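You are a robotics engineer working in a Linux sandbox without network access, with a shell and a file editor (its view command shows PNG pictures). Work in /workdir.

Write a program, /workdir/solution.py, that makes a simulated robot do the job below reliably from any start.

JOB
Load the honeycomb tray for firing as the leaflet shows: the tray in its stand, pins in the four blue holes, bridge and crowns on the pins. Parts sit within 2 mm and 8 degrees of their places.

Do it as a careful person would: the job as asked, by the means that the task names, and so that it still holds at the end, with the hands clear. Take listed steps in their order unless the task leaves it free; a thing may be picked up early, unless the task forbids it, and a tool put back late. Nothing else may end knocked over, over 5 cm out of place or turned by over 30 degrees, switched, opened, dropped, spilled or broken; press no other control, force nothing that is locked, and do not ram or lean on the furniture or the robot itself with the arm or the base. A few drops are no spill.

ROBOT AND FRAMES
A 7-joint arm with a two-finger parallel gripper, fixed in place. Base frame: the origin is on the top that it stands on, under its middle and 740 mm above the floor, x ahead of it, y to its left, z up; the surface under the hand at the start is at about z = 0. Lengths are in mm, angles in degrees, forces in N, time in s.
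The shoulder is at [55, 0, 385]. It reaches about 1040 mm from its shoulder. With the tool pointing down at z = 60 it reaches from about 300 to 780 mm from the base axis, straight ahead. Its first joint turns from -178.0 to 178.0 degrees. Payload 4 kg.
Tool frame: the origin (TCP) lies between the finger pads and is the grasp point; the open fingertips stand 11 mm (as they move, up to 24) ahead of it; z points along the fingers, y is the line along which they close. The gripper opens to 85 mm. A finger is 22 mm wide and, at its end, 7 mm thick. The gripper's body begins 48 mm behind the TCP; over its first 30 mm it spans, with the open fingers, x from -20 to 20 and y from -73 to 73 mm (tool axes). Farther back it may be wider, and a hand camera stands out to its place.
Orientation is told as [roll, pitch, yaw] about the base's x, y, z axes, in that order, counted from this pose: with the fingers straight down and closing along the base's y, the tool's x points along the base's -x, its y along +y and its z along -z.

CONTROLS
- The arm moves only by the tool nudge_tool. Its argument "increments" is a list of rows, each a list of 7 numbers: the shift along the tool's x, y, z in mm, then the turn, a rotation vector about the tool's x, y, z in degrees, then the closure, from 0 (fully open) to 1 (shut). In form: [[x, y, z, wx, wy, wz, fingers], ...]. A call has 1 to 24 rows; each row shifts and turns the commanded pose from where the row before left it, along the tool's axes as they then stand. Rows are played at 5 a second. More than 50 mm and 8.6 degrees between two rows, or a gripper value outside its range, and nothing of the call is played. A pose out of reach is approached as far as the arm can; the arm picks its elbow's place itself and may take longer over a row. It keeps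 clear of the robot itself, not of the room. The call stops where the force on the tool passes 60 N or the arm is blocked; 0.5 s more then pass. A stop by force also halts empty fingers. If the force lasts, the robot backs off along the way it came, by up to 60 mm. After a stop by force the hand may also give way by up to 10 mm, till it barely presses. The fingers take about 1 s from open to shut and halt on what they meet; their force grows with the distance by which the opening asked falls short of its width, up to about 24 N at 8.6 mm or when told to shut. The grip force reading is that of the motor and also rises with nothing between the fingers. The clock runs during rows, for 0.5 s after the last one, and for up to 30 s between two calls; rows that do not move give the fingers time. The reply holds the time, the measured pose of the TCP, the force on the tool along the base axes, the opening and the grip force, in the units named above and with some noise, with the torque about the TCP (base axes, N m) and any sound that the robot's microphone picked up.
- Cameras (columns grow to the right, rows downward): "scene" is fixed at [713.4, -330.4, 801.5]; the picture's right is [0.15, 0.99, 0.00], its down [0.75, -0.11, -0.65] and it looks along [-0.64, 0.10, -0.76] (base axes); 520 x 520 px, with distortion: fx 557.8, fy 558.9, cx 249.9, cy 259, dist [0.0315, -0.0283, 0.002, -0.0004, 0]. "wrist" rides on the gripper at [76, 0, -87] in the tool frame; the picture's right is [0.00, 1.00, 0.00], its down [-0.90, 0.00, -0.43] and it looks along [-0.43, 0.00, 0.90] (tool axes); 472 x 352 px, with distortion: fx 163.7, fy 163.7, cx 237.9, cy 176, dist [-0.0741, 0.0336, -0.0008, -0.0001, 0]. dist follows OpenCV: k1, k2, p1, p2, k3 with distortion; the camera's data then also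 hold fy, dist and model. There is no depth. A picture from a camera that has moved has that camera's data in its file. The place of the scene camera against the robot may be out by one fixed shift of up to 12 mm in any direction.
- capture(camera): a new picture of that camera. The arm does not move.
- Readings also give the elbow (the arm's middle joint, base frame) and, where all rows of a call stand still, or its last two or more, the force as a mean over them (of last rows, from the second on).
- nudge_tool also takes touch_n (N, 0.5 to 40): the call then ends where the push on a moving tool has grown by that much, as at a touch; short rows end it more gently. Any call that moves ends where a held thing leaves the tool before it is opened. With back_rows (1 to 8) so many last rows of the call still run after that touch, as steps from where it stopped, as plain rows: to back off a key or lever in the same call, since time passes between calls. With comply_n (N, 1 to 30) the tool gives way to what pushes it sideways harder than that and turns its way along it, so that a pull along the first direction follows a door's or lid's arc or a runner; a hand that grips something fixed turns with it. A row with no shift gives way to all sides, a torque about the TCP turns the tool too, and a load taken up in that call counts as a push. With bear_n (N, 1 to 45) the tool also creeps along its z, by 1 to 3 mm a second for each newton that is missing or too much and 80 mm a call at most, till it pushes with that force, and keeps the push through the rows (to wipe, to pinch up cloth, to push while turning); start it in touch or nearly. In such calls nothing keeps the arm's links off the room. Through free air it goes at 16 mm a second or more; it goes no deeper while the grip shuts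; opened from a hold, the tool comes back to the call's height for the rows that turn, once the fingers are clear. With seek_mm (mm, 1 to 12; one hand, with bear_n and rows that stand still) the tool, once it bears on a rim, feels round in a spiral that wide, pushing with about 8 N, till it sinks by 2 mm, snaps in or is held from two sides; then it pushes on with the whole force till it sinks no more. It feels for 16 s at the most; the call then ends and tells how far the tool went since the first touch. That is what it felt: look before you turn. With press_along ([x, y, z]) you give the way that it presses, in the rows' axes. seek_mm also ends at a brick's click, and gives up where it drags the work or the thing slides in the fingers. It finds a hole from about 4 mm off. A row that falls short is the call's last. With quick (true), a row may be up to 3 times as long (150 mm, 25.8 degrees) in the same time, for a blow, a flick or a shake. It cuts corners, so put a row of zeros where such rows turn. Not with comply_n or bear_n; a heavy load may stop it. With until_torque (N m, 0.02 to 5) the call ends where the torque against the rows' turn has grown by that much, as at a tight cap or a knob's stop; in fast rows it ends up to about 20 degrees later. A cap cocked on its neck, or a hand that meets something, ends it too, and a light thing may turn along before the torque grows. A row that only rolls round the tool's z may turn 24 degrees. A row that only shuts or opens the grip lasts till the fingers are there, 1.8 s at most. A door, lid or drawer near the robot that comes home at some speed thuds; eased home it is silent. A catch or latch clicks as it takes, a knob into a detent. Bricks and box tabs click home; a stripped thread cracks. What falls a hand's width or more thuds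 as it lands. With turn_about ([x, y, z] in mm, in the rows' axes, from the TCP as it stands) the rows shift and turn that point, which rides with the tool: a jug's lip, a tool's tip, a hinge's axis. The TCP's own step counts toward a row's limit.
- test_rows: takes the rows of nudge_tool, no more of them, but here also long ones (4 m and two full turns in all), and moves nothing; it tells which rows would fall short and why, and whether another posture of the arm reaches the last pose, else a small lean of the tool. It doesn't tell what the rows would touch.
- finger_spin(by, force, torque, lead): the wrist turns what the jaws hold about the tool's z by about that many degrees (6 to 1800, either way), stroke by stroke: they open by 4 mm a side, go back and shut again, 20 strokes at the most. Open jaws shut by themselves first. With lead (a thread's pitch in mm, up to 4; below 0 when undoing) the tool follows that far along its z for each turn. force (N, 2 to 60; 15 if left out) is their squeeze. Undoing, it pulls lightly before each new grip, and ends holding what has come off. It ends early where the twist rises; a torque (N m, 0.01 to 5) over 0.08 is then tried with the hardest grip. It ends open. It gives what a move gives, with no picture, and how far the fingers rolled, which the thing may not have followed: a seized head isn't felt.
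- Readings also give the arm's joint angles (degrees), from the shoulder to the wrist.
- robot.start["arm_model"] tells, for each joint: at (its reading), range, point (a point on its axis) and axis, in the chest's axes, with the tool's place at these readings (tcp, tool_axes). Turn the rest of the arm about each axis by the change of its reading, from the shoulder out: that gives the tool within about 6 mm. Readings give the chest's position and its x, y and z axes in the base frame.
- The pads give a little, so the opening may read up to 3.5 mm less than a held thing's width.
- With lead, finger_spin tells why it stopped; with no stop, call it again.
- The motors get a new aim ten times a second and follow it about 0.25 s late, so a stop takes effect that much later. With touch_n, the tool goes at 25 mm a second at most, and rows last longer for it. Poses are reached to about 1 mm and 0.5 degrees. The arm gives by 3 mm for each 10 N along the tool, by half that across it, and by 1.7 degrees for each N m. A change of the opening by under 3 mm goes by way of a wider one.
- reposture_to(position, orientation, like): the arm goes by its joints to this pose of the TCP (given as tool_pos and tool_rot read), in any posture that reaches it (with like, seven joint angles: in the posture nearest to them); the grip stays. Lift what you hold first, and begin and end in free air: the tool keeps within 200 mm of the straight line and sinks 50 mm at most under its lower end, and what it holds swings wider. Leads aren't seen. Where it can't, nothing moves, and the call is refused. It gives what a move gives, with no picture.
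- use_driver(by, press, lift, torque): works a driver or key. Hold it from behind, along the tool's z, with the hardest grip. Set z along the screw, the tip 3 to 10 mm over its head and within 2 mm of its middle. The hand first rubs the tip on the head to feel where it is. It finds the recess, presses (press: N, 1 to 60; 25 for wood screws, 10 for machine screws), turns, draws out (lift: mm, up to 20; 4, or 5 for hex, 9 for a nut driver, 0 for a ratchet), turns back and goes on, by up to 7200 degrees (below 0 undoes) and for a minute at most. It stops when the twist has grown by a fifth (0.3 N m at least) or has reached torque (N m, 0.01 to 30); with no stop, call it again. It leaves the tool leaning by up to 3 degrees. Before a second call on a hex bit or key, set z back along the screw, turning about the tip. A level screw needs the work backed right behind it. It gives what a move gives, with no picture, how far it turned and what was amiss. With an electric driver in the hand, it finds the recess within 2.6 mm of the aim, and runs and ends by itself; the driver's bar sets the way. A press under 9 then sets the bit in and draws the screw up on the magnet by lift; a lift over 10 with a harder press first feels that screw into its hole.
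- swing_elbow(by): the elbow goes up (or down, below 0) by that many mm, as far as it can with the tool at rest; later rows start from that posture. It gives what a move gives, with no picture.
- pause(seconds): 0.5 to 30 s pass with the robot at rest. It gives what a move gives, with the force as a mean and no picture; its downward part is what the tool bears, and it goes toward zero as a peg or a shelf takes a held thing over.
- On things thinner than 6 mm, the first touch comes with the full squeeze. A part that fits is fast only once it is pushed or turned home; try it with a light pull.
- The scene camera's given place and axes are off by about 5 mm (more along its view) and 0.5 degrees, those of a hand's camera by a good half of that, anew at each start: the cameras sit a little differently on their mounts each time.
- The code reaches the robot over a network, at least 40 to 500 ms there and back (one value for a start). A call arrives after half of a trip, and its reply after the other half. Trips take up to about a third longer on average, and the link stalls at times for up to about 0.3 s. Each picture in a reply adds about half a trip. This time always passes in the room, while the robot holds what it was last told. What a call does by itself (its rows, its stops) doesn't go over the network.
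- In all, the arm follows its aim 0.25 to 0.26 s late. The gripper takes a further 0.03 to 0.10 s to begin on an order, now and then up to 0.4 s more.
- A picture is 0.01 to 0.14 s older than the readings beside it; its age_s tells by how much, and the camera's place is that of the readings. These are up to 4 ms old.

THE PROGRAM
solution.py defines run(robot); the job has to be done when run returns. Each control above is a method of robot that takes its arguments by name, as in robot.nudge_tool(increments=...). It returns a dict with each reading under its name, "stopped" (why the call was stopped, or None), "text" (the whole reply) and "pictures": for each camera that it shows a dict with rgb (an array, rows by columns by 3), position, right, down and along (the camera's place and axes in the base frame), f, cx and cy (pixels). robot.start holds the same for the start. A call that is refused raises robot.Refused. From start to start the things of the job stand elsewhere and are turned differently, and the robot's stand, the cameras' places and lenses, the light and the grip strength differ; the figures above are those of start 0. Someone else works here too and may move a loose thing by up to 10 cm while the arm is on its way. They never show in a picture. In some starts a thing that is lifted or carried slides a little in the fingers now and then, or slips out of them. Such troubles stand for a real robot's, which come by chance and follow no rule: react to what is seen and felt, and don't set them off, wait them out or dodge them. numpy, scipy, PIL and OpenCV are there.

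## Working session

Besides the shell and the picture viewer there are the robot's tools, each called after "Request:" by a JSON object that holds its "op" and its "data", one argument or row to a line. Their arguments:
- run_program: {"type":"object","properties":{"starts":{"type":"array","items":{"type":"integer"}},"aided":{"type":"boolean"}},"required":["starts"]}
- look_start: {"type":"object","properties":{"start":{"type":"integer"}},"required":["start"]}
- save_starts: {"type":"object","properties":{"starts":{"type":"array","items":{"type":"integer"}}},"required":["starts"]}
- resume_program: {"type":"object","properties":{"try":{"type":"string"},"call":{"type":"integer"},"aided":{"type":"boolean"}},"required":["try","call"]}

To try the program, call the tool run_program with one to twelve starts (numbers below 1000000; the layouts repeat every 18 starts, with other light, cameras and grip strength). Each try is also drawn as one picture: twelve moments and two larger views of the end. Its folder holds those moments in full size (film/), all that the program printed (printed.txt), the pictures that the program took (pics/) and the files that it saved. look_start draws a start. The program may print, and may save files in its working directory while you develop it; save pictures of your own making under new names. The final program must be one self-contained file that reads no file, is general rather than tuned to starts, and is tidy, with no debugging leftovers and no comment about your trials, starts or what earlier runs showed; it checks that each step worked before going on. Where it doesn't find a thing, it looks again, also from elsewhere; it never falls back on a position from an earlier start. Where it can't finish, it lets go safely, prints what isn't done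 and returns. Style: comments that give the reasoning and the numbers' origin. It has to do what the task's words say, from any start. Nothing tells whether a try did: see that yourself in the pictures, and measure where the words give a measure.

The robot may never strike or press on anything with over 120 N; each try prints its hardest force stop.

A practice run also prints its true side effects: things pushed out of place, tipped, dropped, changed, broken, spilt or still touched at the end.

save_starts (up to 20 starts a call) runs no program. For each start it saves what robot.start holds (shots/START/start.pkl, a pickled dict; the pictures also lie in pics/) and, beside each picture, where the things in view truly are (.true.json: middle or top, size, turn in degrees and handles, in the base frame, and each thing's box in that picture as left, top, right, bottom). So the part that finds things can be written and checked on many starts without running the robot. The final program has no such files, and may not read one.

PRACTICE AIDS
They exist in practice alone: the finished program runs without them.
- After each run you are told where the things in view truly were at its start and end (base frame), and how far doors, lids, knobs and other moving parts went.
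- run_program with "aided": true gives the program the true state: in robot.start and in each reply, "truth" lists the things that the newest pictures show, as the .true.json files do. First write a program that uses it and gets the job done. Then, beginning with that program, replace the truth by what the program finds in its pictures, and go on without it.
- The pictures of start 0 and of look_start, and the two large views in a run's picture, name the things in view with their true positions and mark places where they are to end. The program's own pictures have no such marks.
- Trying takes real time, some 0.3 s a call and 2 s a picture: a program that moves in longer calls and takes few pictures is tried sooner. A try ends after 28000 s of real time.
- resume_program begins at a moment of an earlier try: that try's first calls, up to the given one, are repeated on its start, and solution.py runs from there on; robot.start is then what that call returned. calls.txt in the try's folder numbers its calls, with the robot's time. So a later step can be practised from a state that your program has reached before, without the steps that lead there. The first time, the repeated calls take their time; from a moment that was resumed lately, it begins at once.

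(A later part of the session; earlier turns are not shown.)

```bash
cd /workdir && sed -n 420,860p dev/p3.py
```

```text
        hand.lift(CARRY, 12 if self.floor_at(point) == POST_FLOOR else 4)
        return in_hand * [1, 0, 1]

    def offer(self, in_hand, target, axes, depth):
        """Lowers the held point from just above through the target, where it enters; True if it has
        gone in by about 'depth'. Slowly, for a miss with 10 N would tip a tooth in the fingers."""
        hand, entry = self.hand, (target - axes @ in_hand)[2]
        # A part that has slid down in the fingers touches early, and must come free to move sideways.
        free = hand.pos[2] + (2 if hand.state["stopped"] else 0)
        hand.rise(max(entry + 3, free))
        hand.settle(in_hand, target, axes, 0.45)
        say("over", self.tool.outer(in_hand) - target)  #DBG
        hand.lower(entry - depth - 3, 0.8, 2.5)
        say("down", self.tool.outer(in_hand) - target, hand.state["contact_force"], hand.width)  #DBG
        return hand.pos[2] < entry - depth + 2

    def feel_round(self, in_hand, target, axes):
        """Lets the arm search for the hole; True if it has found it. A pin that has slid down in the
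        fingers may be in it already. A touch pushes the arm 1 mm aside, so it is centred first."""
        hand = self.hand
        hand.rise(hand.pos[2] + 2)
        hand.settle(in_hand, target, axes, 0.45)
        hand.play([STILL] * 3, bear_n=4, seek_mm=2.5, press_along=(hand.axes.T @ -UP).tolist())
        say("seek", self.tool.outer(in_hand) - target, hand.state["contact_force"], hand.width)  #DBG
        return "two sides" in (hand.state["stopped"] or "") or self.tool.outer(in_hand)[2] < target[2] - 3

    def put(self, kind, in_hand, target, axes, depth):
        """Sets the held part into its place and lets go. Feeling round would drag a pin along under a
        tooth, and twist a crown, so a tooth that misses is offered again close by. A part that does
        not go in would fall off: it is set down on the board instead, to be measured anew."""
        hand, goal = self.hand, target - axes @ in_hand
        self.travel(goal, axes)
        hand.settle(in_hand, target, axes, 0.8)
        hand.lower(goal[2] + 3, 3.0)
        if kind is PIN:
            placed = self.offer(in_hand, target, axes, depth) or self.feel_round(in_hand, target, axes)
        else:
            placed = any(self.offer(in_hand, target + aside, axes, depth) for aside in TOOTH_SEARCH)
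        if not placed:
            self.lay(in_hand, self.clear_spot().pos, axes)
            raise Retry(f"a {kind.name} did not go into its place")
        hand.open(hand.width + 7)

    def lay(self, in_hand, point, axes):
        """Sets the held part down on the board, with its point over this one."""
        hand = self.hand
        goal = point - axes @ in_hand
        self.travel(goal, axes)
        if not hand.lower(goal[2] + 12, 5.0):
            hand.lower(goal[2] - 12)
        say("   laid", self.tool.outer(in_hand) - point, hand.state["contact_force"])  #DBG
        hand.shift(UP, 1.0)
        hand.open(hand.width + 8)

    def let_go(self):
        """Sets down whatever the fingers hold, opens them and rises clear."""
        hand = self.hand
        if hand.holding:
            with contextlib.suppress(Retry):
                hand.lower(0.0, 3.0)
        hand.open(hand.width + 8)
        hand.rise(CARRY)

    # ------------------------------------------------------------ parts that have fallen

    def look_at_strip(self, along):
        """Always with the same opening, so that the fingers' shadows stay the same."""
        self.hand.rise(CARRY)
        self.hand.open(20.0)
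        return self.look(self.seat.pos + along * heading(self.board.yaw), CLOSE + 10, self.board.yaw)

    def floor_at(self, point):
        """The height to which the fingers may go down round a part at this place. Seen from over
        the board, a pin that lies beside it can seem to be up to 2 mm inside its edge."""
        posts = [tooth.pos for tooth in self.holders[CROWN] + self.holders[BRIDGE]]
        if abs(self.tray.inner(point)[:2]).max() < POCKET_HALF + 2:
            return self.tray.pos[2]
        if np.linalg.norm((point - self.seat.pos)[:2]) < STAND_RADIUS:
            return POCKET_FLOOR
        if any(np.linalg.norm((point - post)[:2]) < 5 for post in posts):
            return POST_FLOOR
        return BOARD_TOP if self.off_board(point) < -2 else 0.0

    def ground(self, eye, point):
        """Where a part that is seen at this point lies: 4 mm above the first thing on its line of sight."""
        for floor in (self.tray.pos[2], POCKET_FLOOR, BOARD_TOP, 0.0):
            pos = eye + (point - eye) * (eye[2] - floor - 4) / (eye[2] - point[2])
            if self.floor_at(pos) >= floor:
                break
        return pos

    def find_fallen(self, kind):
        """The greatest novelty on the board and the table round it, or None. A part amounts to 20 or
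        more on the board but only 8 on the pale table, and the gap by an emptied holder to as much
        as 20; so the right outline counts fourfold. Each earlier try at a place halves its claim."""
        found = []
        for along, before in self.before.items():
            view = self.look_at_strip(along)
            middle = self.seat.pos + along * heading(self.board.yaw)
            plane = Frame.level([*middle[:2], BOARD_TOP + 4], self.board.yaw)
            for darker in (False, True):
                for amount, part in find_new(before, view, plane, (76.0, 230.0), darker):
                    for outline in find_on_board(view, Frame.level(part.pos), 28.0, kind):
                        if np.linalg.norm(outline.pos - part.pos) < 8:
                            amount, part = 4 * amount, outline
                    pos = self.ground(view.camera.pos, part.pos)
                    if darker and self.floor_at(pos) != POCKET_FLOOR:
                        continue        # only the stand's steel may be brighter than a part
                    if amount > 6: say("   new", along, darker, amount, BF.inner(pos), part.yaw)  #DBG
                    if amount > 5 and abs(plane.inner(pos)[0]) < 58 and self.is_in_sight(view, pos):
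                        found.append((amount, Frame(pos, part.axes)))
            if kind is PIN and along == 0:
                found += [(40.0, pin) for pin in find_stray_pins(view, self.tray)]
        return max(found, key=lambda pair: pair[0] / 2 ** self.tries_at(pair[1].pos), default=(0, None))[1]

    def tries_at(self, point):
        return sum(np.linalg.norm((point - other)[:2]) < 4 for other in self.handled)

    def clear_spot(self):
        """The place on the board with the most room for a hand that lies nearly flat, its fingers
        along the frame's x. Lying flat, the hand turns only half as far before the last joint stops."""
        def room(spot):
            poses = [(spot.outer([-30, 0, height]), tool_axes(spot.yaw + 180, lean))
                     for height in (15, CARRY) for lean in (0, -50, -FLAT)]
            under = spot.outer([[back, 0, 0] for back in range(-240, 1, 30)])
            return min(self.gap(under, BOARD_TOP), 90 - abs(self.hand.twist(*poses[0])),
                       *(self.margin(*pose) for pose in poses))

        points = self.board.outer(grid(np.subtract(BOARD_HALF, 25), 25.0)).reshape(-1, 3)
        return max((Frame.level(point, self.board.yaw + 180 + yaw) for point in points for yaw in range(-90, 91, 15)),
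                   key=room)

    def sweep(self, part, kind):
        """With shut fingers, pushes a part about 25 mm from a place too tight for a grasp: along the lane
        that has room for the fingers, leads it farthest into the open and has not been tried."""
        hand, floor, push = self.hand, self.floor_at(part.pos), 30.0
        body = part.outer(np.outer(np.linspace(-0.5, 0.5, 7), [kind.length - kind.width, 0, 0]))

        def plan(way, turned, side):
            lane = Frame.level([*part.pos[:2], floor + 1], self.board.yaw + way).moved([0, side, 0])
            deep, wide = (FINGER_END, FINGER_HALF) if turned % 180 else (FINGER_HALF, FINGER_END)
            x, y, _ = lane.inner(body).T
            start = lane.moved([x[abs(y) < wide + kind.width / 2].min() - kind.width / 2 - 3 - deep, 0, 0])
            axes, places = tool_axes(lane.yaw + turned), start.outer([[x, 0, 0] for x in (0, push / 2, push)])
            room = min(np.mean([self.finger_gap(places, axes, (0, 0), floor + higher) for higher in (0, 3.5)]),
                       *(self.margin(place - axes @ fingertip(0.0), axes, 0.0) for place in places[::2]), 2)
            end = body + push * heading(lane.yaw)
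            gain = min(self.gap(end, floor), self.leaflet_gap(end).min(), 20)
            return room + 0.1 * gain - 0.05 * abs(side) - 2 * self.tries_at(start.pos), start, axes

        _, start, axes = max((plan(*choice) for choice in itertools.product(
            range(0, 360, 30), (0, 90, 180, 270), range(-8, 9, 2))), key=lambda option: option[0])
        self.handled.append(start.pos)
        say("sweep", BF.inner(start.pos), start.yaw - 135, split_axes(axes)[0] - 135, _)  #DBG
        hand.open(0.0)
        if self.reach(fingertip(0.0), start.pos, axes, 3.0):
            hand.shift(UP, 1.0)
        # Only the fingers' thin ends pass between two sockets; 4 mm up, they still take a pin along.
        for higher in (2, 1, 0):
            if hand.shift((start.outer([push, 0, 0]) - hand.pos) * [1, 1, 0], 1.5, touch_n=3):
                break
            hand.shift(UP * higher, 1.0)

    def bring(self, part, kind, spot, swing):
        """Takes a part from where it lies, by the grasp with the most room round the fingers, and
        lays it on the spot, turned by 'swing'."""
        floor = self.floor_at(part.pos)
        point = np.array([*part.pos[:2], floor])

        def span(angle):
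            return kind.width if angle % 180 == 0 and kind is not CROWN else kind.length

        def room(angle, offset, lean):
            axes, opening = tool_axes(part.yaw + angle, lean), span(angle) + 8
            closed = kind.length if angle % 180 == 90 else kind.width
            margin = min(self.margin(place - pose @ fingertip(opening, offset), pose, opening)
                         for place, pose in ((point, axes), (spot.pos, turn(UP * swing) @ axes)))
            # The margin has about 4 mm to spare, which the gap has not.
            return min(self.finger_gap(point - offset * axes[:, 0], axes, (opening, closed), floor), margin / 2 + 2, 4)

        def cost(angle, offset, lean):
            # Closing askew turns the part; an end that stands out past the fingers is shoved aside.
            askew = kind is not CROWN and angle % 90 != 0
            out = abs(offset) + kind.length / 2 * abs(heading(angle)[0]) > FINGER_HALF + 1
            return 0.1 * abs(offset) + 0.05 * lean + 0.1 * span(angle) + askew * (100 if out else 1.5)

        # A leaning hand, needed close to the robot, reaches the floor with one corner only.
        holds = [(0, 0), (-4, 0), (4, 0), (-9, 0), (9, 0), (8, 8), (8, 16), (8, 24)]
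        grasps = [(angle, *hold) for angle in range(0, 360, 30) for hold in holds]
        angle, offset, lean = max(grasps, key=lambda grasp: room(*grasp) - cost(*grasp))
        say("bring", BF.inner(point), angle, offset, lean, room(angle, offset, lean), "swing", swing)  #DBG
        # Where a grasp has no room or has failed, sweeping and grasping are tried in turn.
        tight = (room(angle, offset, lean) < 0) != self.tries_at(point) % 2 and floor != POST_FLOOR
        self.handled.append(point)
        if tight and np.linalg.norm((point - spot.pos)[:2]) > 25:
            self.sweep(part, kind)
            raise Retry(f"the fingers had no room round a fallen {kind.name}")
        axes, width = tool_axes(part.yaw + angle, lean), span(angle)
        in_hand = self.pick(point, point - UP * 1.5, axes, width, width, offset, slack=width - 2, early=18.0)
        self.lay(in_hand, spot.pos, turn(UP * swing) @ axes)

    def pick_flat(self, end, way, back, width):
        """Grips a part that lies on the board with its lower end at this point, pointing this way.
        The hand comes from behind, nearly flat, and only a corner of the fingers reaches the
        board, 'back' from that end. Raising the hand then stands the part up."""
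        hand = self.hand
        corner = np.array([*(end - back * heading(way))[:2], BOARD_TOP - 2])
        above, upright, flat = corner + UP * (CARRY + 30), tool_axes(way + 180), tool_axes(way + 180, -FLAT)
        # At a lean of about 20 degrees the wrist is straight, and may flip. It does not if the
        # hand leans through that in the arm's own plane.
        leant_in = turn(35 * heading(hand.easy_yaw(above) + 90)) @ upright
        self.travel(above, upright)
        try:
            hand.move((above, leant_in), (above, flat))
            return self.pick(end, corner, flat, width, 9, -FINGER_HALF, slack=2.0, early=4.5)
        except Retry:
            self.let_go()
            raise
        finally:
            hand.move((above, leant_in), (above, upright))
            say("   upright again", hand.state["joint angles"])  #DBG

    def recover(self, kind, part):
        """Brings a fallen part to the clear spot and turns it there until it can be loaded: a tooth
        upright, a pin with its foot pointing along the spot's x. Gives its frame."""
        spot = self.clear_spot()
        say("spot", BF.inner(spot.pos), spot.yaw, self.hand.twist(spot.pos, tool_axes(spot.yaw + 180)))  #DBG
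        if np.linalg.norm((part.pos - spot.pos)[:2]) > 12:
            self.bring(part, kind, spot, 0.0)
        # A tooth on its cusps takes two quarter turns, each perhaps after a swing; allow twice that.
        for _ in range(9):
            view = self.look(spot.pos, CLOSE - 45, spot.yaw + 180)
            parts = find_on_board(view, spot.moved(UP * min(kind.width, TOOTH_HIGH) / 2), 36.0, kind)
            if not parts:
                # A pin that has come out of a wrong hole may have stayed upright.
                tops = find_pin_tops(view, spot.moved(UP * PIN.length), 18.0) if kind is PIN else []
                if tops:
                    return Frame.level(tops[0])
                raise Retry(f"the {kind.name} is not on the spot where it was laid")
            part = min(parts, key=lambda part: np.linalg.norm(part.pos - spot.pos))
            way = pin_way(view, part) if kind is PIN else tooth_way(view, part, kind, spot.yaw)
            say("on spot", spot.inner(part.pos), part.yaw, way, [(t["yaw"], t["tilt"]) for t in CALLS[-1][2].get("truth") or [] if np.linalg.norm(part.pos - t["centre"]) < 6])  #DBG
            if way is None:
                return part
            swing = wrap(spot.yaw - way)
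            if abs(swing) > 15 or np.linalg.norm(part.pos - spot.pos) > 12:
                self.bring(part, kind, spot, swing)
            elif kind is PIN:
                return Frame.level(part.pos, way)
            else:
                # Gripped 1.5 mm from its rim, the tooth is held by its upright walls. At a lean of
                # 8 degrees the fingers' other corner is then only 2 mm below the rim.
                width = kind.length if kind is BRIDGE else TOOTH_HIGH
                in_hand = self.pick_flat(part.pos + TOOTH_HIGH / 2 * heading(way), way, 1.5, width)
                self.lay(in_hand, spot.pos, tool_axes(way + 180, 8))
        raise Retry(f"the {kind.name} could not be stood up")

    # ------------------------------------------------------------ pins and teeth

    def follow_board(self, motion):
        """The board lies loose. When it has been pushed, all that is known of it moves along."""
        say("BOARD MOVED", motion.outer(self.seat.pos) - self.seat.pos, motion.yaw)  #DBG
        self.board, self.seat = motion.times(self.board), motion.times(self.seat)
        self.holders = {kind: [motion.times(part) for part in parts] for kind, parts in self.holders.items()}
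        for view in self.before.values():
            view.camera = motion.times(view.camera)

    def inspect(self):
        """Looks at the tray from above and notes what it still lacks. Unless the picture shows one
        more step done, a second one from another side may add to it."""
        filled, expected = np.zeros(len(BLUE_HOLES)), len(self.missing) - 1
        view = first = self.look_at_strip(0)
        sighting = track_tray(view, self.tray)
        if not sighting.good:
            self.seated = False
            raise Retry("the tray is no longer where it was")
        last, self.tray = self.tray, Frame.level([*sighting.tray.pos[:2], self.tray.pos[2]], sighting.tray.yaw)
        if np.linalg.norm(self.tray.pos - last.pos) > 2.5:          # more than its play in the pocket
            self.follow_board(self.tray.times(last.inverse()))
        for again in (True, False):
            filled = np.maximum(filled, [2 if has_tooth(view, self.tray, hole) else has_pin(view, self.tray, hole)
                                         for hole in BLUE_HOLES])
            missing = [(kind, holes) for kind, holes in LOADS if filled[holes].min() < (1 if kind is PIN else 2)]
            if len(missing) <= expected or not filled.any():
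                break
            if again:
                view = self.look(self.tray.pos, CLOSE + 10, self.board.yaw - 60)
        say("inspect", filled, self.seat.inner(self.tray.pos), wrap(self.tray.yaw - self.seat.yaw), sighting.miss)  #DBG
        if len(missing) <= expected:
            self.before[0] = first
        self.missing = missing

    def fetch(self, kind):
        """The next part of this kind, seen anew from straight above: in its holder, or on the board.
        Parts are taken in the holders' order, so one that is neither there nor loaded has fallen.
        A crown that has been handled may have turned on its post, and counts as fallen too."""
        holders = self.holders[kind]
        number = sum(k is kind for k, _ in LOADS) - sum(k is kind for k, _ in self.missing)
        teeth = []
        if number < len(holders):
            holder = holders[number]
            view, plane = self.look(holder.pos, CLOSE, self.board.yaw), Frame.level(holder.pos)
            if kind is PIN:
                seen = [Frame.level(top) for top in find_pin_tops(view, plane, 12.0)]
            else:
                seen = teeth = find_on_board(view, plane, 26.0, kind)
            for part in seen:
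                say(kind.name, BF.inner(part.pos), part.pos - holder.pos, wrap(part.yaw - holder.yaw, 180))  #DBG
                if np.linalg.norm(part.pos - holder.pos) < 2.5 and not (kind is CROWN and self.tries_at(part.pos)):
                    self.handled.append(part.pos)
                    return part if kind is BRIDGE else Frame.level(part.pos, self.board.yaw)
        fallen = teeth[0] if teeth else self.find_fallen(kind)
        if fallen:
            print(f"Fetching a fallen {kind.name}.")
            return self.recover(kind, fallen)
        del holders[number:number + 1]
        self.find_holders()
        raise Retry(f"a {kind.name} was not found")

    def load_pin(self, hole):
        pin = self.fetch(PIN)
        target, yaw = self.tray.outer(hole), self.easy(self.tray)
        if pin.pos[2] > PIN.length:
            # Upright. Fingertips 2 mm above the shoulder: on its straight part, clear of socket and tray.
            axes = tool_axes(yaw)
            foot = self.pick(pin.pos - UP * PIN.length, pin.pos - UP * (PIN_STANDS - 2), axes, PIN.width, 9)
            return self.put(PIN, foot, target, axes, PIN_FOOT)
        # The outline's middle lies 0.7 mm toward the thicker end. Held 12 mm from the foot, the pin
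        # is 4.5 mm in its hole when the fingers' other corner meets the tray, and sinks the rest.
        foot = self.pick_flat(pin.outer([PIN.length / 2 + 0.7, 0, 0]), pin.yaw, 12.0, PIN.width)
        fingers = np.array([[x, y, 0] for x in range(-6, 25, 5) for y in (-13, -6, 6, 13)])
        choices = [tool_axes(yaw + change, 90 - FLAT) for change in (0, 45, -45, 90, -90)]
        axes = max(choices, key=lambda axes: min(self.margin(target + UP * 35, axes), 4,
                                                 self.gap(target + fingers @ axes.T, target[2])))
        self.put(PIN, foot, target, axes, 4.5)

    def load_tooth(self, kind, holes):
        """Across the row a tooth is wider than its post, so it is gripped that way. Only the lower
        half of a tooth has upright walls: the fingertips go 3 mm below them, or down to the board."""
        tooth = self.fetch(kind)
        in_holder = tooth.pos[2] > TOOTH_RIM
        rim = np.array([*tooth.pos[:2], TOOTH_RIM if in_holder else BOARD_TOP])
        width, slack, skew, row = CROWN.length, 1.2, BRIDGE_FLATS, self.tray
        if kind is CROWN and in_holder:
            # On its flats, for on its points it can swivel.
            skew = CROWN_FLATS
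        elif kind is CROWN:
            # A fallen crown's outline gives its yaw only to 20 degrees, but closing on its narrow
            # sides, which are 2 degrees askew, turns it to within about 7.
            width, slack, skew, row = CROWN.width, 0.6, 2.0, self.tray.moved(rotation=UP * 90)
        yaw = self.easy(tooth) - skew
        # Close to the robot the arm cannot fold enough for an upright hand, so it leans as little as needed.
        lean = next((lean for lean in range(0, 20, 2) if self.margin(rim + UP * 20, tool_axes(yaw, lean)) > -5), 20)
        in_hand = self.pick(rim, rim - UP * 3, tool_axes(yaw, lean), width, 6, slack=slack,
                            early=2.5 if in_holder else 5.0)
        target = self.tray.outer(holes.mean(0) + UP * PIN_STANDS)
        self.put(kind, in_hand, target, tool_axes(self.easy(row) - skew, lean), TOOTH_SINKS)

    def turn_crown(self, crown, swing):
        """Grips a crown by its flats, as on its post, and turns it on its pin."""
        hand, rim = self.hand, crown.pos - UP * TOOTH_HIGH
        yaw = self.easy(crown.moved(rotation=UP * swing / 2)) - swing / 2 - CROWN_FLATS
        hand.rise(CARRY)
        hand.open(CROWN.length + 8)
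        self.reach(fingertip(CROWN.length), rim - UP * 3, tool_axes(yaw), 2.5)
        hand.take(CROWN.length, 6)
        count = int(abs(swing) / 5) + 1
        hand.play([[0, 0, 0, *hand.axes.T @ UP * swing / count]] * count + [STILL], comply_n=30)
        hand.open(hand.width + 7)

    def check_crown(self, hole):
        """Nothing keeps a crown from turning on its one pin. True if it faces right within 4 of the 8
        degrees allowed; else it is turned. Lit grooves fit by 0.7 or more, and give it to about 1.2."""
        top, sights = self.tray.moved(hole + UP * (PIN_STANDS - TOOTH_SINKS + TOOTH_HIGH)), []
        # From some sides the hand shades the grooves, so before a crown is touched the clearest picture decides.
        for change in (0, 45, -45):
            sights.append(fit_grooves(self.look(top.pos, CLOSE - 40, self.board.yaw + change), top))
            crown, fit, _ = max(sights, key=lambda sight: sight[2])
            swing = wrap(self.tray.yaw - crown.yaw)
            say("grooves", change, wrap(sights[-1][0].yaw - 135), sights[-1][1], 100 * sights[-1][2], top.inner(sights[-1][0].pos), [wrap(t["yaw"] - 135) for t in CALLS[-1][2].get("truth") or [] if "crown" in t["name"] and np.linalg.norm((top.pos - t["centre"])[:2]) < 5])  #DBG
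            if fit > 0.65 and abs(swing) < 4:
                return True
        if fit < 0.65:
            print("A crown's grooves do not show, so its turn is unchecked.")
            return True
        print(f"Turning a crown by {swing:.0f} degrees.")
        strokes = 1 if abs(swing) < 90 else 2           # the last joint has no room for a half turn
        for stroke in range(strokes):
            self.turn_crown(crown.moved(rotation=UP * swing * stroke / strokes), swing / strokes)
        return False

    # ------------------------------------------------------------ the whole

    def step(self):
        """Does the first thing that is still to do; True if the tray is seen to be complete."""
        if not self.board:
            self.find_board()
        if not self.seated:
            self.load_tray()
        self.inspect()
        if not self.missing:
            return all(self.check_crown(BLUE_HOLES[holes[0]]) for kind, holes in LOADS if kind is CROWN)
        kind, holes = self.missing[0]
        if kind is PIN:
            self.load_pin(BLUE_HOLES[holes[0]])
        else:
            self.load_tooth(kind, BLUE_HOLES[holes])
        return False

    def run(self):
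        """Steps on until all is done, or until so many steps in a row have brought no progress."""
        fewest, tries, reason = len(LOADS) + 1, 0, "a part does not stay in its place"
        while tries < TRIES:
            try:
                if self.step():
                    return
            except (Retry, self.robot.Refused) as error:
                say("RETRY", error, self.hand.pos, BF.inner(self.hand.pos))  #DBG
                print(f"A step failed: {error}.")
                reason = error
                self.let_go()
            left = len(self.missing) + (not self.seated)
            tries, fewest = (0, left) if left < fewest else (tries + 1, fewest)
        raise Trouble(reason)


def run(robot):
    robot = Spy(robot)  #DBG
    job = Job(robot)
    try:
        job.run()
    except (Trouble, Retry, robot.Refused) as error:
        left = ([] if job.seated else ["tray"]) + [kind.name for kind, _ in job.missing]
        print(f"Stopped: {error}. Not in place: {', '.join(left or ['a turned crown'])}.")
    except Exception as e:  #DBG
        import traceback; say(traceback.format_exc()); print("EXC", repr(e))  #DBG
    with contextlib.suppress(Retry, robot.Refused):
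        job.let_go()
        job.hand.rise(2 * CARRY)
    pickle.dump(LOG, open("log.pkl", "wb")); pickle.dump(CALLS, open("calls.pkl", "wb"))  #DBG
```

```bash
cd /workdir && cat dev/p1.py dev/dbg.py
```

```text
import collections
import contextlib
import itertools

import cv2
import numpy as np
from scipy.optimize import least_squares
from scipy.spatial.transform import Rotation

UP = np.array([0.0, 0.0, 1.0])
FINGERS_DOWN = np.diag([-1.0, 1.0, -1.0])      # the tool's axes at tool_rot = 0
STILL = [0.0] * 6
FULL_OPENING = 85.0
WRIST_BACK = 309.0      # TCP to the wrist's centre, from the arm model
WRIST_RANGE = (268.0, 700.0)    # from the shoulder: 243 with the elbow at its stop, 730 stretched
FINGER_HALF = 11.0      # half a finger's width
FINGER_END, FINGER_THICK = 7.0, 12.0    # a finger's thickness at its end, and from 5.5 mm above that


class Trouble(Exception):
    """A step that cannot be finished."""


class Retry(Exception):
    """A try at a step that went wrong in a way that another try may mend."""


def turn(vector):
    return Rotation.from_rotvec(vector, degrees=True).as_matrix()


def turn_of(matrix):
    return Rotation.from_matrix(matrix).as_rotvec(degrees=True)


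def heading(degrees):
    return np.array([np.cos(np.radians(degrees)), np.sin(np.radians(degrees)), 0.0])


def bearing(vector):
    return float(np.degrees(np.arctan2(vector[1], vector[0])))


def wrap(degrees, period=360.0):
    return (degrees + period / 2) % period - period / 2


def unit(vector):
    return vector / np.linalg.norm(vector)


def tilt_to(axis):
    """The shortest turn (a rotation vector) that takes the vertical to this axis."""
    normal = np.cross(UP, axis)
    size = np.linalg.norm(normal)
    return normal / max(size, 1e-9) * np.degrees(np.arctan2(size, axis[2]))


def tool_axes(yaw, lean=0.0):
    """Fingers down at this yaw, leant about the closing line toward the camera's side."""
    return turn(UP * yaw) @ turn([0, -lean, 0]) @ FINGERS_DOWN


def split_axes(axes):
    """A tool orientation as (yaw, tilt): first the yaw, then the tilt about a level axis."""
    tilt = tilt_to(-axes[:, 2])
    return bearing(-(turn(-tilt) @ axes)[:, 0]), tilt


def tip_reach(opening):
    """How far the fingertips stand ahead of the TCP: they swing on 57 mm links, 11 mm when open."""
    return np.sqrt(57.15 ** 2 - (opening / 2 - 5.6) ** 2) - 33.0


def fingertip(opening, offset=0.0):
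    """In the tool's frame, a point on the line midway between the fingertips' edges."""
    return np.array([offset, 0.0, tip_reach(opening)])


class Hand:
    """Moves the tool to poses given in the base frame."""

    def __init__(self, robot):
        self.robot = robot
        self.state = robot.start
        self.closure, self.holding = 0.0, False
        model = robot.start["arm_model"]
        first, second = np.array(model["point"][:2]) + robot.start["chest position"]
        self.shoulder = np.array([first[0], first[1], second[2]])

    @property
    def pos(self):
        return np.array(self.state["tool_pos"], float)

    @property
    def axes(self):
        rot = Rotation.from_euler("xyz", self.state["tool_rot"], degrees=True)
        return rot.as_matrix() @ FINGERS_DOWN

    @property
    def width(self):
        return self.state["gripper_width"]

    def easy_yaw(self, pos):
        """The yaw at which the last joint is in the middle of its range: camera outward."""
        return bearing(pos - self.shoulder) + 180.0

    def twist(self, pos, axes):
        return wrap(split_axes(axes)[0] - self.easy_yaw(pos))

    def room(self, pos, axes):
        """How far the wrist is from where the arm is folded or stretched to its limit."""
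        distance = np.linalg.norm(pos - WRIST_BACK * axes[:, 2] - self.shoulder)
        return min(distance - WRIST_RANGE[0], WRIST_RANGE[1] - distance)

    def is_empty(self):
        """Fingers with nothing between them reach the opening that they are asked for."""
        return self.width < FULL_OPENING * (1 - self.closure) + 1.5

    def play(self, rows, **options):
        """Plays rows of [shift, turn] with the present closure; False if the call was stopped."""
        rows = [[float(v) for v in row] + [self.closure] for row in rows]
        for first in range(0, len(rows), 24):
            self.state = self.robot.nudge_tool(increments=rows[first:first + 24], **options)
            stopped = self.state["stopped"] or ""
            if "left the tool" in stopped or self.holding and self.is_empty():
                self.holding = False
                raise Retry("it slipped out of the fingers")
            if stopped:
                return False
        return True

    def rows_to(self, poses, step):
        """Rows through the poses. Yaw and tilt change separately, and the yaw goes the way
        round that the last joint allows."""
        rows, pos, axes = [], self.pos, self.axes
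        for goal, goal_axes in poses:
            start, (yaw, tilt), tilt_end = pos, split_axes(axes), split_axes(goal_axes)[1]
            swing = (self.twist(goal, goal_axes) - self.twist(pos, axes)
                     + wrap(self.easy_yaw(goal) - self.easy_yaw(pos)))
            count = int(max(np.linalg.norm(goal - start) / step,
                            np.hypot(swing, np.linalg.norm(tilt_end - tilt)) / 7.5)) + 1
            for share in np.arange(1, count + 1) / count:
                new_pos = start + share * (goal - start)
                new_axes = turn(tilt + share * (tilt_end - tilt)) @ tool_axes(yaw + share * swing)
                rows.append([*axes.T @ (new_pos - pos), *turn_of(axes.T @ new_axes)])
                pos, axes = new_pos, new_axes
        return rows

    def move(self, *poses, step=30.0):
        """Free travel; the last, still row lets the arm settle before it is read."""
        if not self.play(self.rows_to(poses, step) + [STILL]):
            raise Retry(f"the arm was stopped on its way ({self.state['stopped']})")
        goal, axes = poses[-1]
        if np.linalg.norm(goal - self.pos) > 25 or np.linalg.norm(turn_of(axes @ self.axes.T)) > 8:
            raise Retry("the arm fell short of its goal")
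        # At the edge of its reach the arm lays its elbow over to one side, and would leave it there.
        if abs(self.state["joint angles"][2]) > 40 and self.room(self.pos, self.axes) > 0:
            say("   elbow", self.state["joint angles"], self.state["elbow"])  #DBG
            self.state = self.robot.swing_elbow(by=400)
            say("   elbow", self.state["joint angles"], self.state["elbow"])  #DBG

    def is_contorted(self):
        """Close to the robot the wrist goes through its straight position and may come out turned
        over, which leaves the last joint no room. An upright hand needs joints 3 and 5 within 70."""
        angles = self.state["joint angles"]
        return -self.axes[2, 2] > 0.8 and max(abs(angles[2]), abs(angles[4])) > 80

    def straighten(self, pos):
        """Goes by the joints to an upright hand at this place, with the elbow up and no joint twisted."""
        yaw = self.easy_yaw(pos)
        with contextlib.suppress(self.robot.Refused):
            self.state = self.robot.reposture_to(position=pos.tolist(), orientation=[0.0, 0.0, wrap(yaw)],
                                                 like=[wrap(yaw + 180), 30.0, 0.0, 120.0, 0.0, 30.0, 0.0])
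        say("   straighten", self.state["joint angles"], self.state["elbow"], self.pos - pos)  #DBG

    def shift(self, vector, step, **options):
        """A short straight move in whole millimetres, the arm's own steps. Told to give way only
        at 30 N, the arm keeps its line to 0.3 mm instead of 1 mm."""
        vector = np.round(vector)
        count = int(np.linalg.norm(vector) / step) + 1
        return self.play([[*self.axes.T @ vector / count, 0, 0, 0]] * count, comply_n=30, **options)

    def lower(self, height, step=1.5, touch=4):
        """Down to this height of the TCP; True if it touched something first. 4 N is well above
        the force reading's noise, and at 1.5 mm a row the late stop adds about 6 N."""
        return not self.shift(UP * (height - self.pos[2]), step, touch_n=touch)

    def rise(self, height):
        if self.pos[2] < height - 1:
            self.shift(UP * (height - self.pos[2]), 12.0)

    def lift(self, height, pull=4):
        """Rises with a new load. No part weighs 4 N: too hard a pull means that the fingers have
        caught something fixed as well."""
        start = self.pos[2]
        if not self.shift(UP * 12, 4.0, touch_n=pull):
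            self.lower(start)
            raise Retry("it does not come free")
        self.rise(height)

    def settle(self, point, target, axes, within):
        """Brings a point that rides with the tool over the target. The arm moves in whole
        millimetres and half degrees; half degrees, on the lever from the TCP to the point,
        make up the fractions."""
        for _ in range(4):
            pos, now = self.pos, self.axes
            askew = turn_of(axes @ now.T)
            if np.linalg.norm((target - pos - now @ point)[:2]) < within and abs(askew).max() < 0.9:
                return
            options = []
            for extra in itertools.product((-0.5, 0, 0.5), (-0.5, 0, 0.5), (0,)):
                rotation = np.round(2 * askew) / 2 + extra
                rest = (target - pos - turn(rotation) @ now @ point) * [1, 1, 0]
                cost = np.linalg.norm(rest - np.round(rest)) + 0.2 * np.linalg.norm(rotation - askew)
                options.append((cost, [*now.T @ np.round(rest), *now.T @ rotation]))
            row = min(options)[1]
            if not np.any(row):
                return
            self.play([row, STILL], comply_n=30)

    def open(self, opening):
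        self.closure, self.holding = float(np.clip(1 - opening / FULL_OPENING, 0, 1)), False
        self.play([STILL])

    def take(self, width, squeeze, slack=1.2):
        """Closes on a thing of this width, asking for so many millimetres less."""
        self.open(width - squeeze)
        if self.is_empty() or abs(self.width - width) > slack:
            raise Retry(f"the fingers closed to {self.width} mm instead of {width} mm")
        self.holding = True
import pickle, sys  #DBG
LOG = []  #DBG
BF = Frame.level([145, -322, 0], 135)  #DBG
_OUT = []  #DBG
def say(*a):  #DBG
    def f(x):  #DBG
        if isinstance(x, (float, np.floating)): return "%.2f" % x  #DBG
        if isinstance(x, (np.ndarray, list, tuple)): return "[" + " ".join(f(v) for v in x) + "]"  #DBG
        return str(x)  #DBG
    if not _OUT: _OUT.append(open("say.txt", "w"))  #DBG
    print(*map(f, a), file=_OUT[0], flush=True)  #DBG
CALLS = []  #DBG
class Spy:  #DBG
    def __init__(self, robot):  #DBG
        self._r, self.start, self.Refused = robot, robot.start, robot.Refused  #DBG
    def __getattr__(self, name):  #DBG
        def call(**k):  #DBG
            r = getattr(self._r, name)(**k)  #DBG
            CALLS.append((name, k, {a: b for a, b in r.items() if a != "pictures"}))  #DBG
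            keys = ("time:", "tool_", "contact_f", "mean f", "moment", "gripper_w", "finger_f", "joint", "elbow", "chest")  #DBG
            extra = [l for l in r["text"].split("\n") if l and not l.startswith(keys)]  #DBG
            extra = [l for l in extra if not l.startswith("stopped in row")]  #DBG
            if name != "capture" and (extra or r["stopped"] and "as much as was asked" not in r["stopped"]): say("  !", len(CALLS), (r["stopped"] or "").split(";")[0], *extra)  #DBG
            return r  #DBG
        return call  #DBG
```

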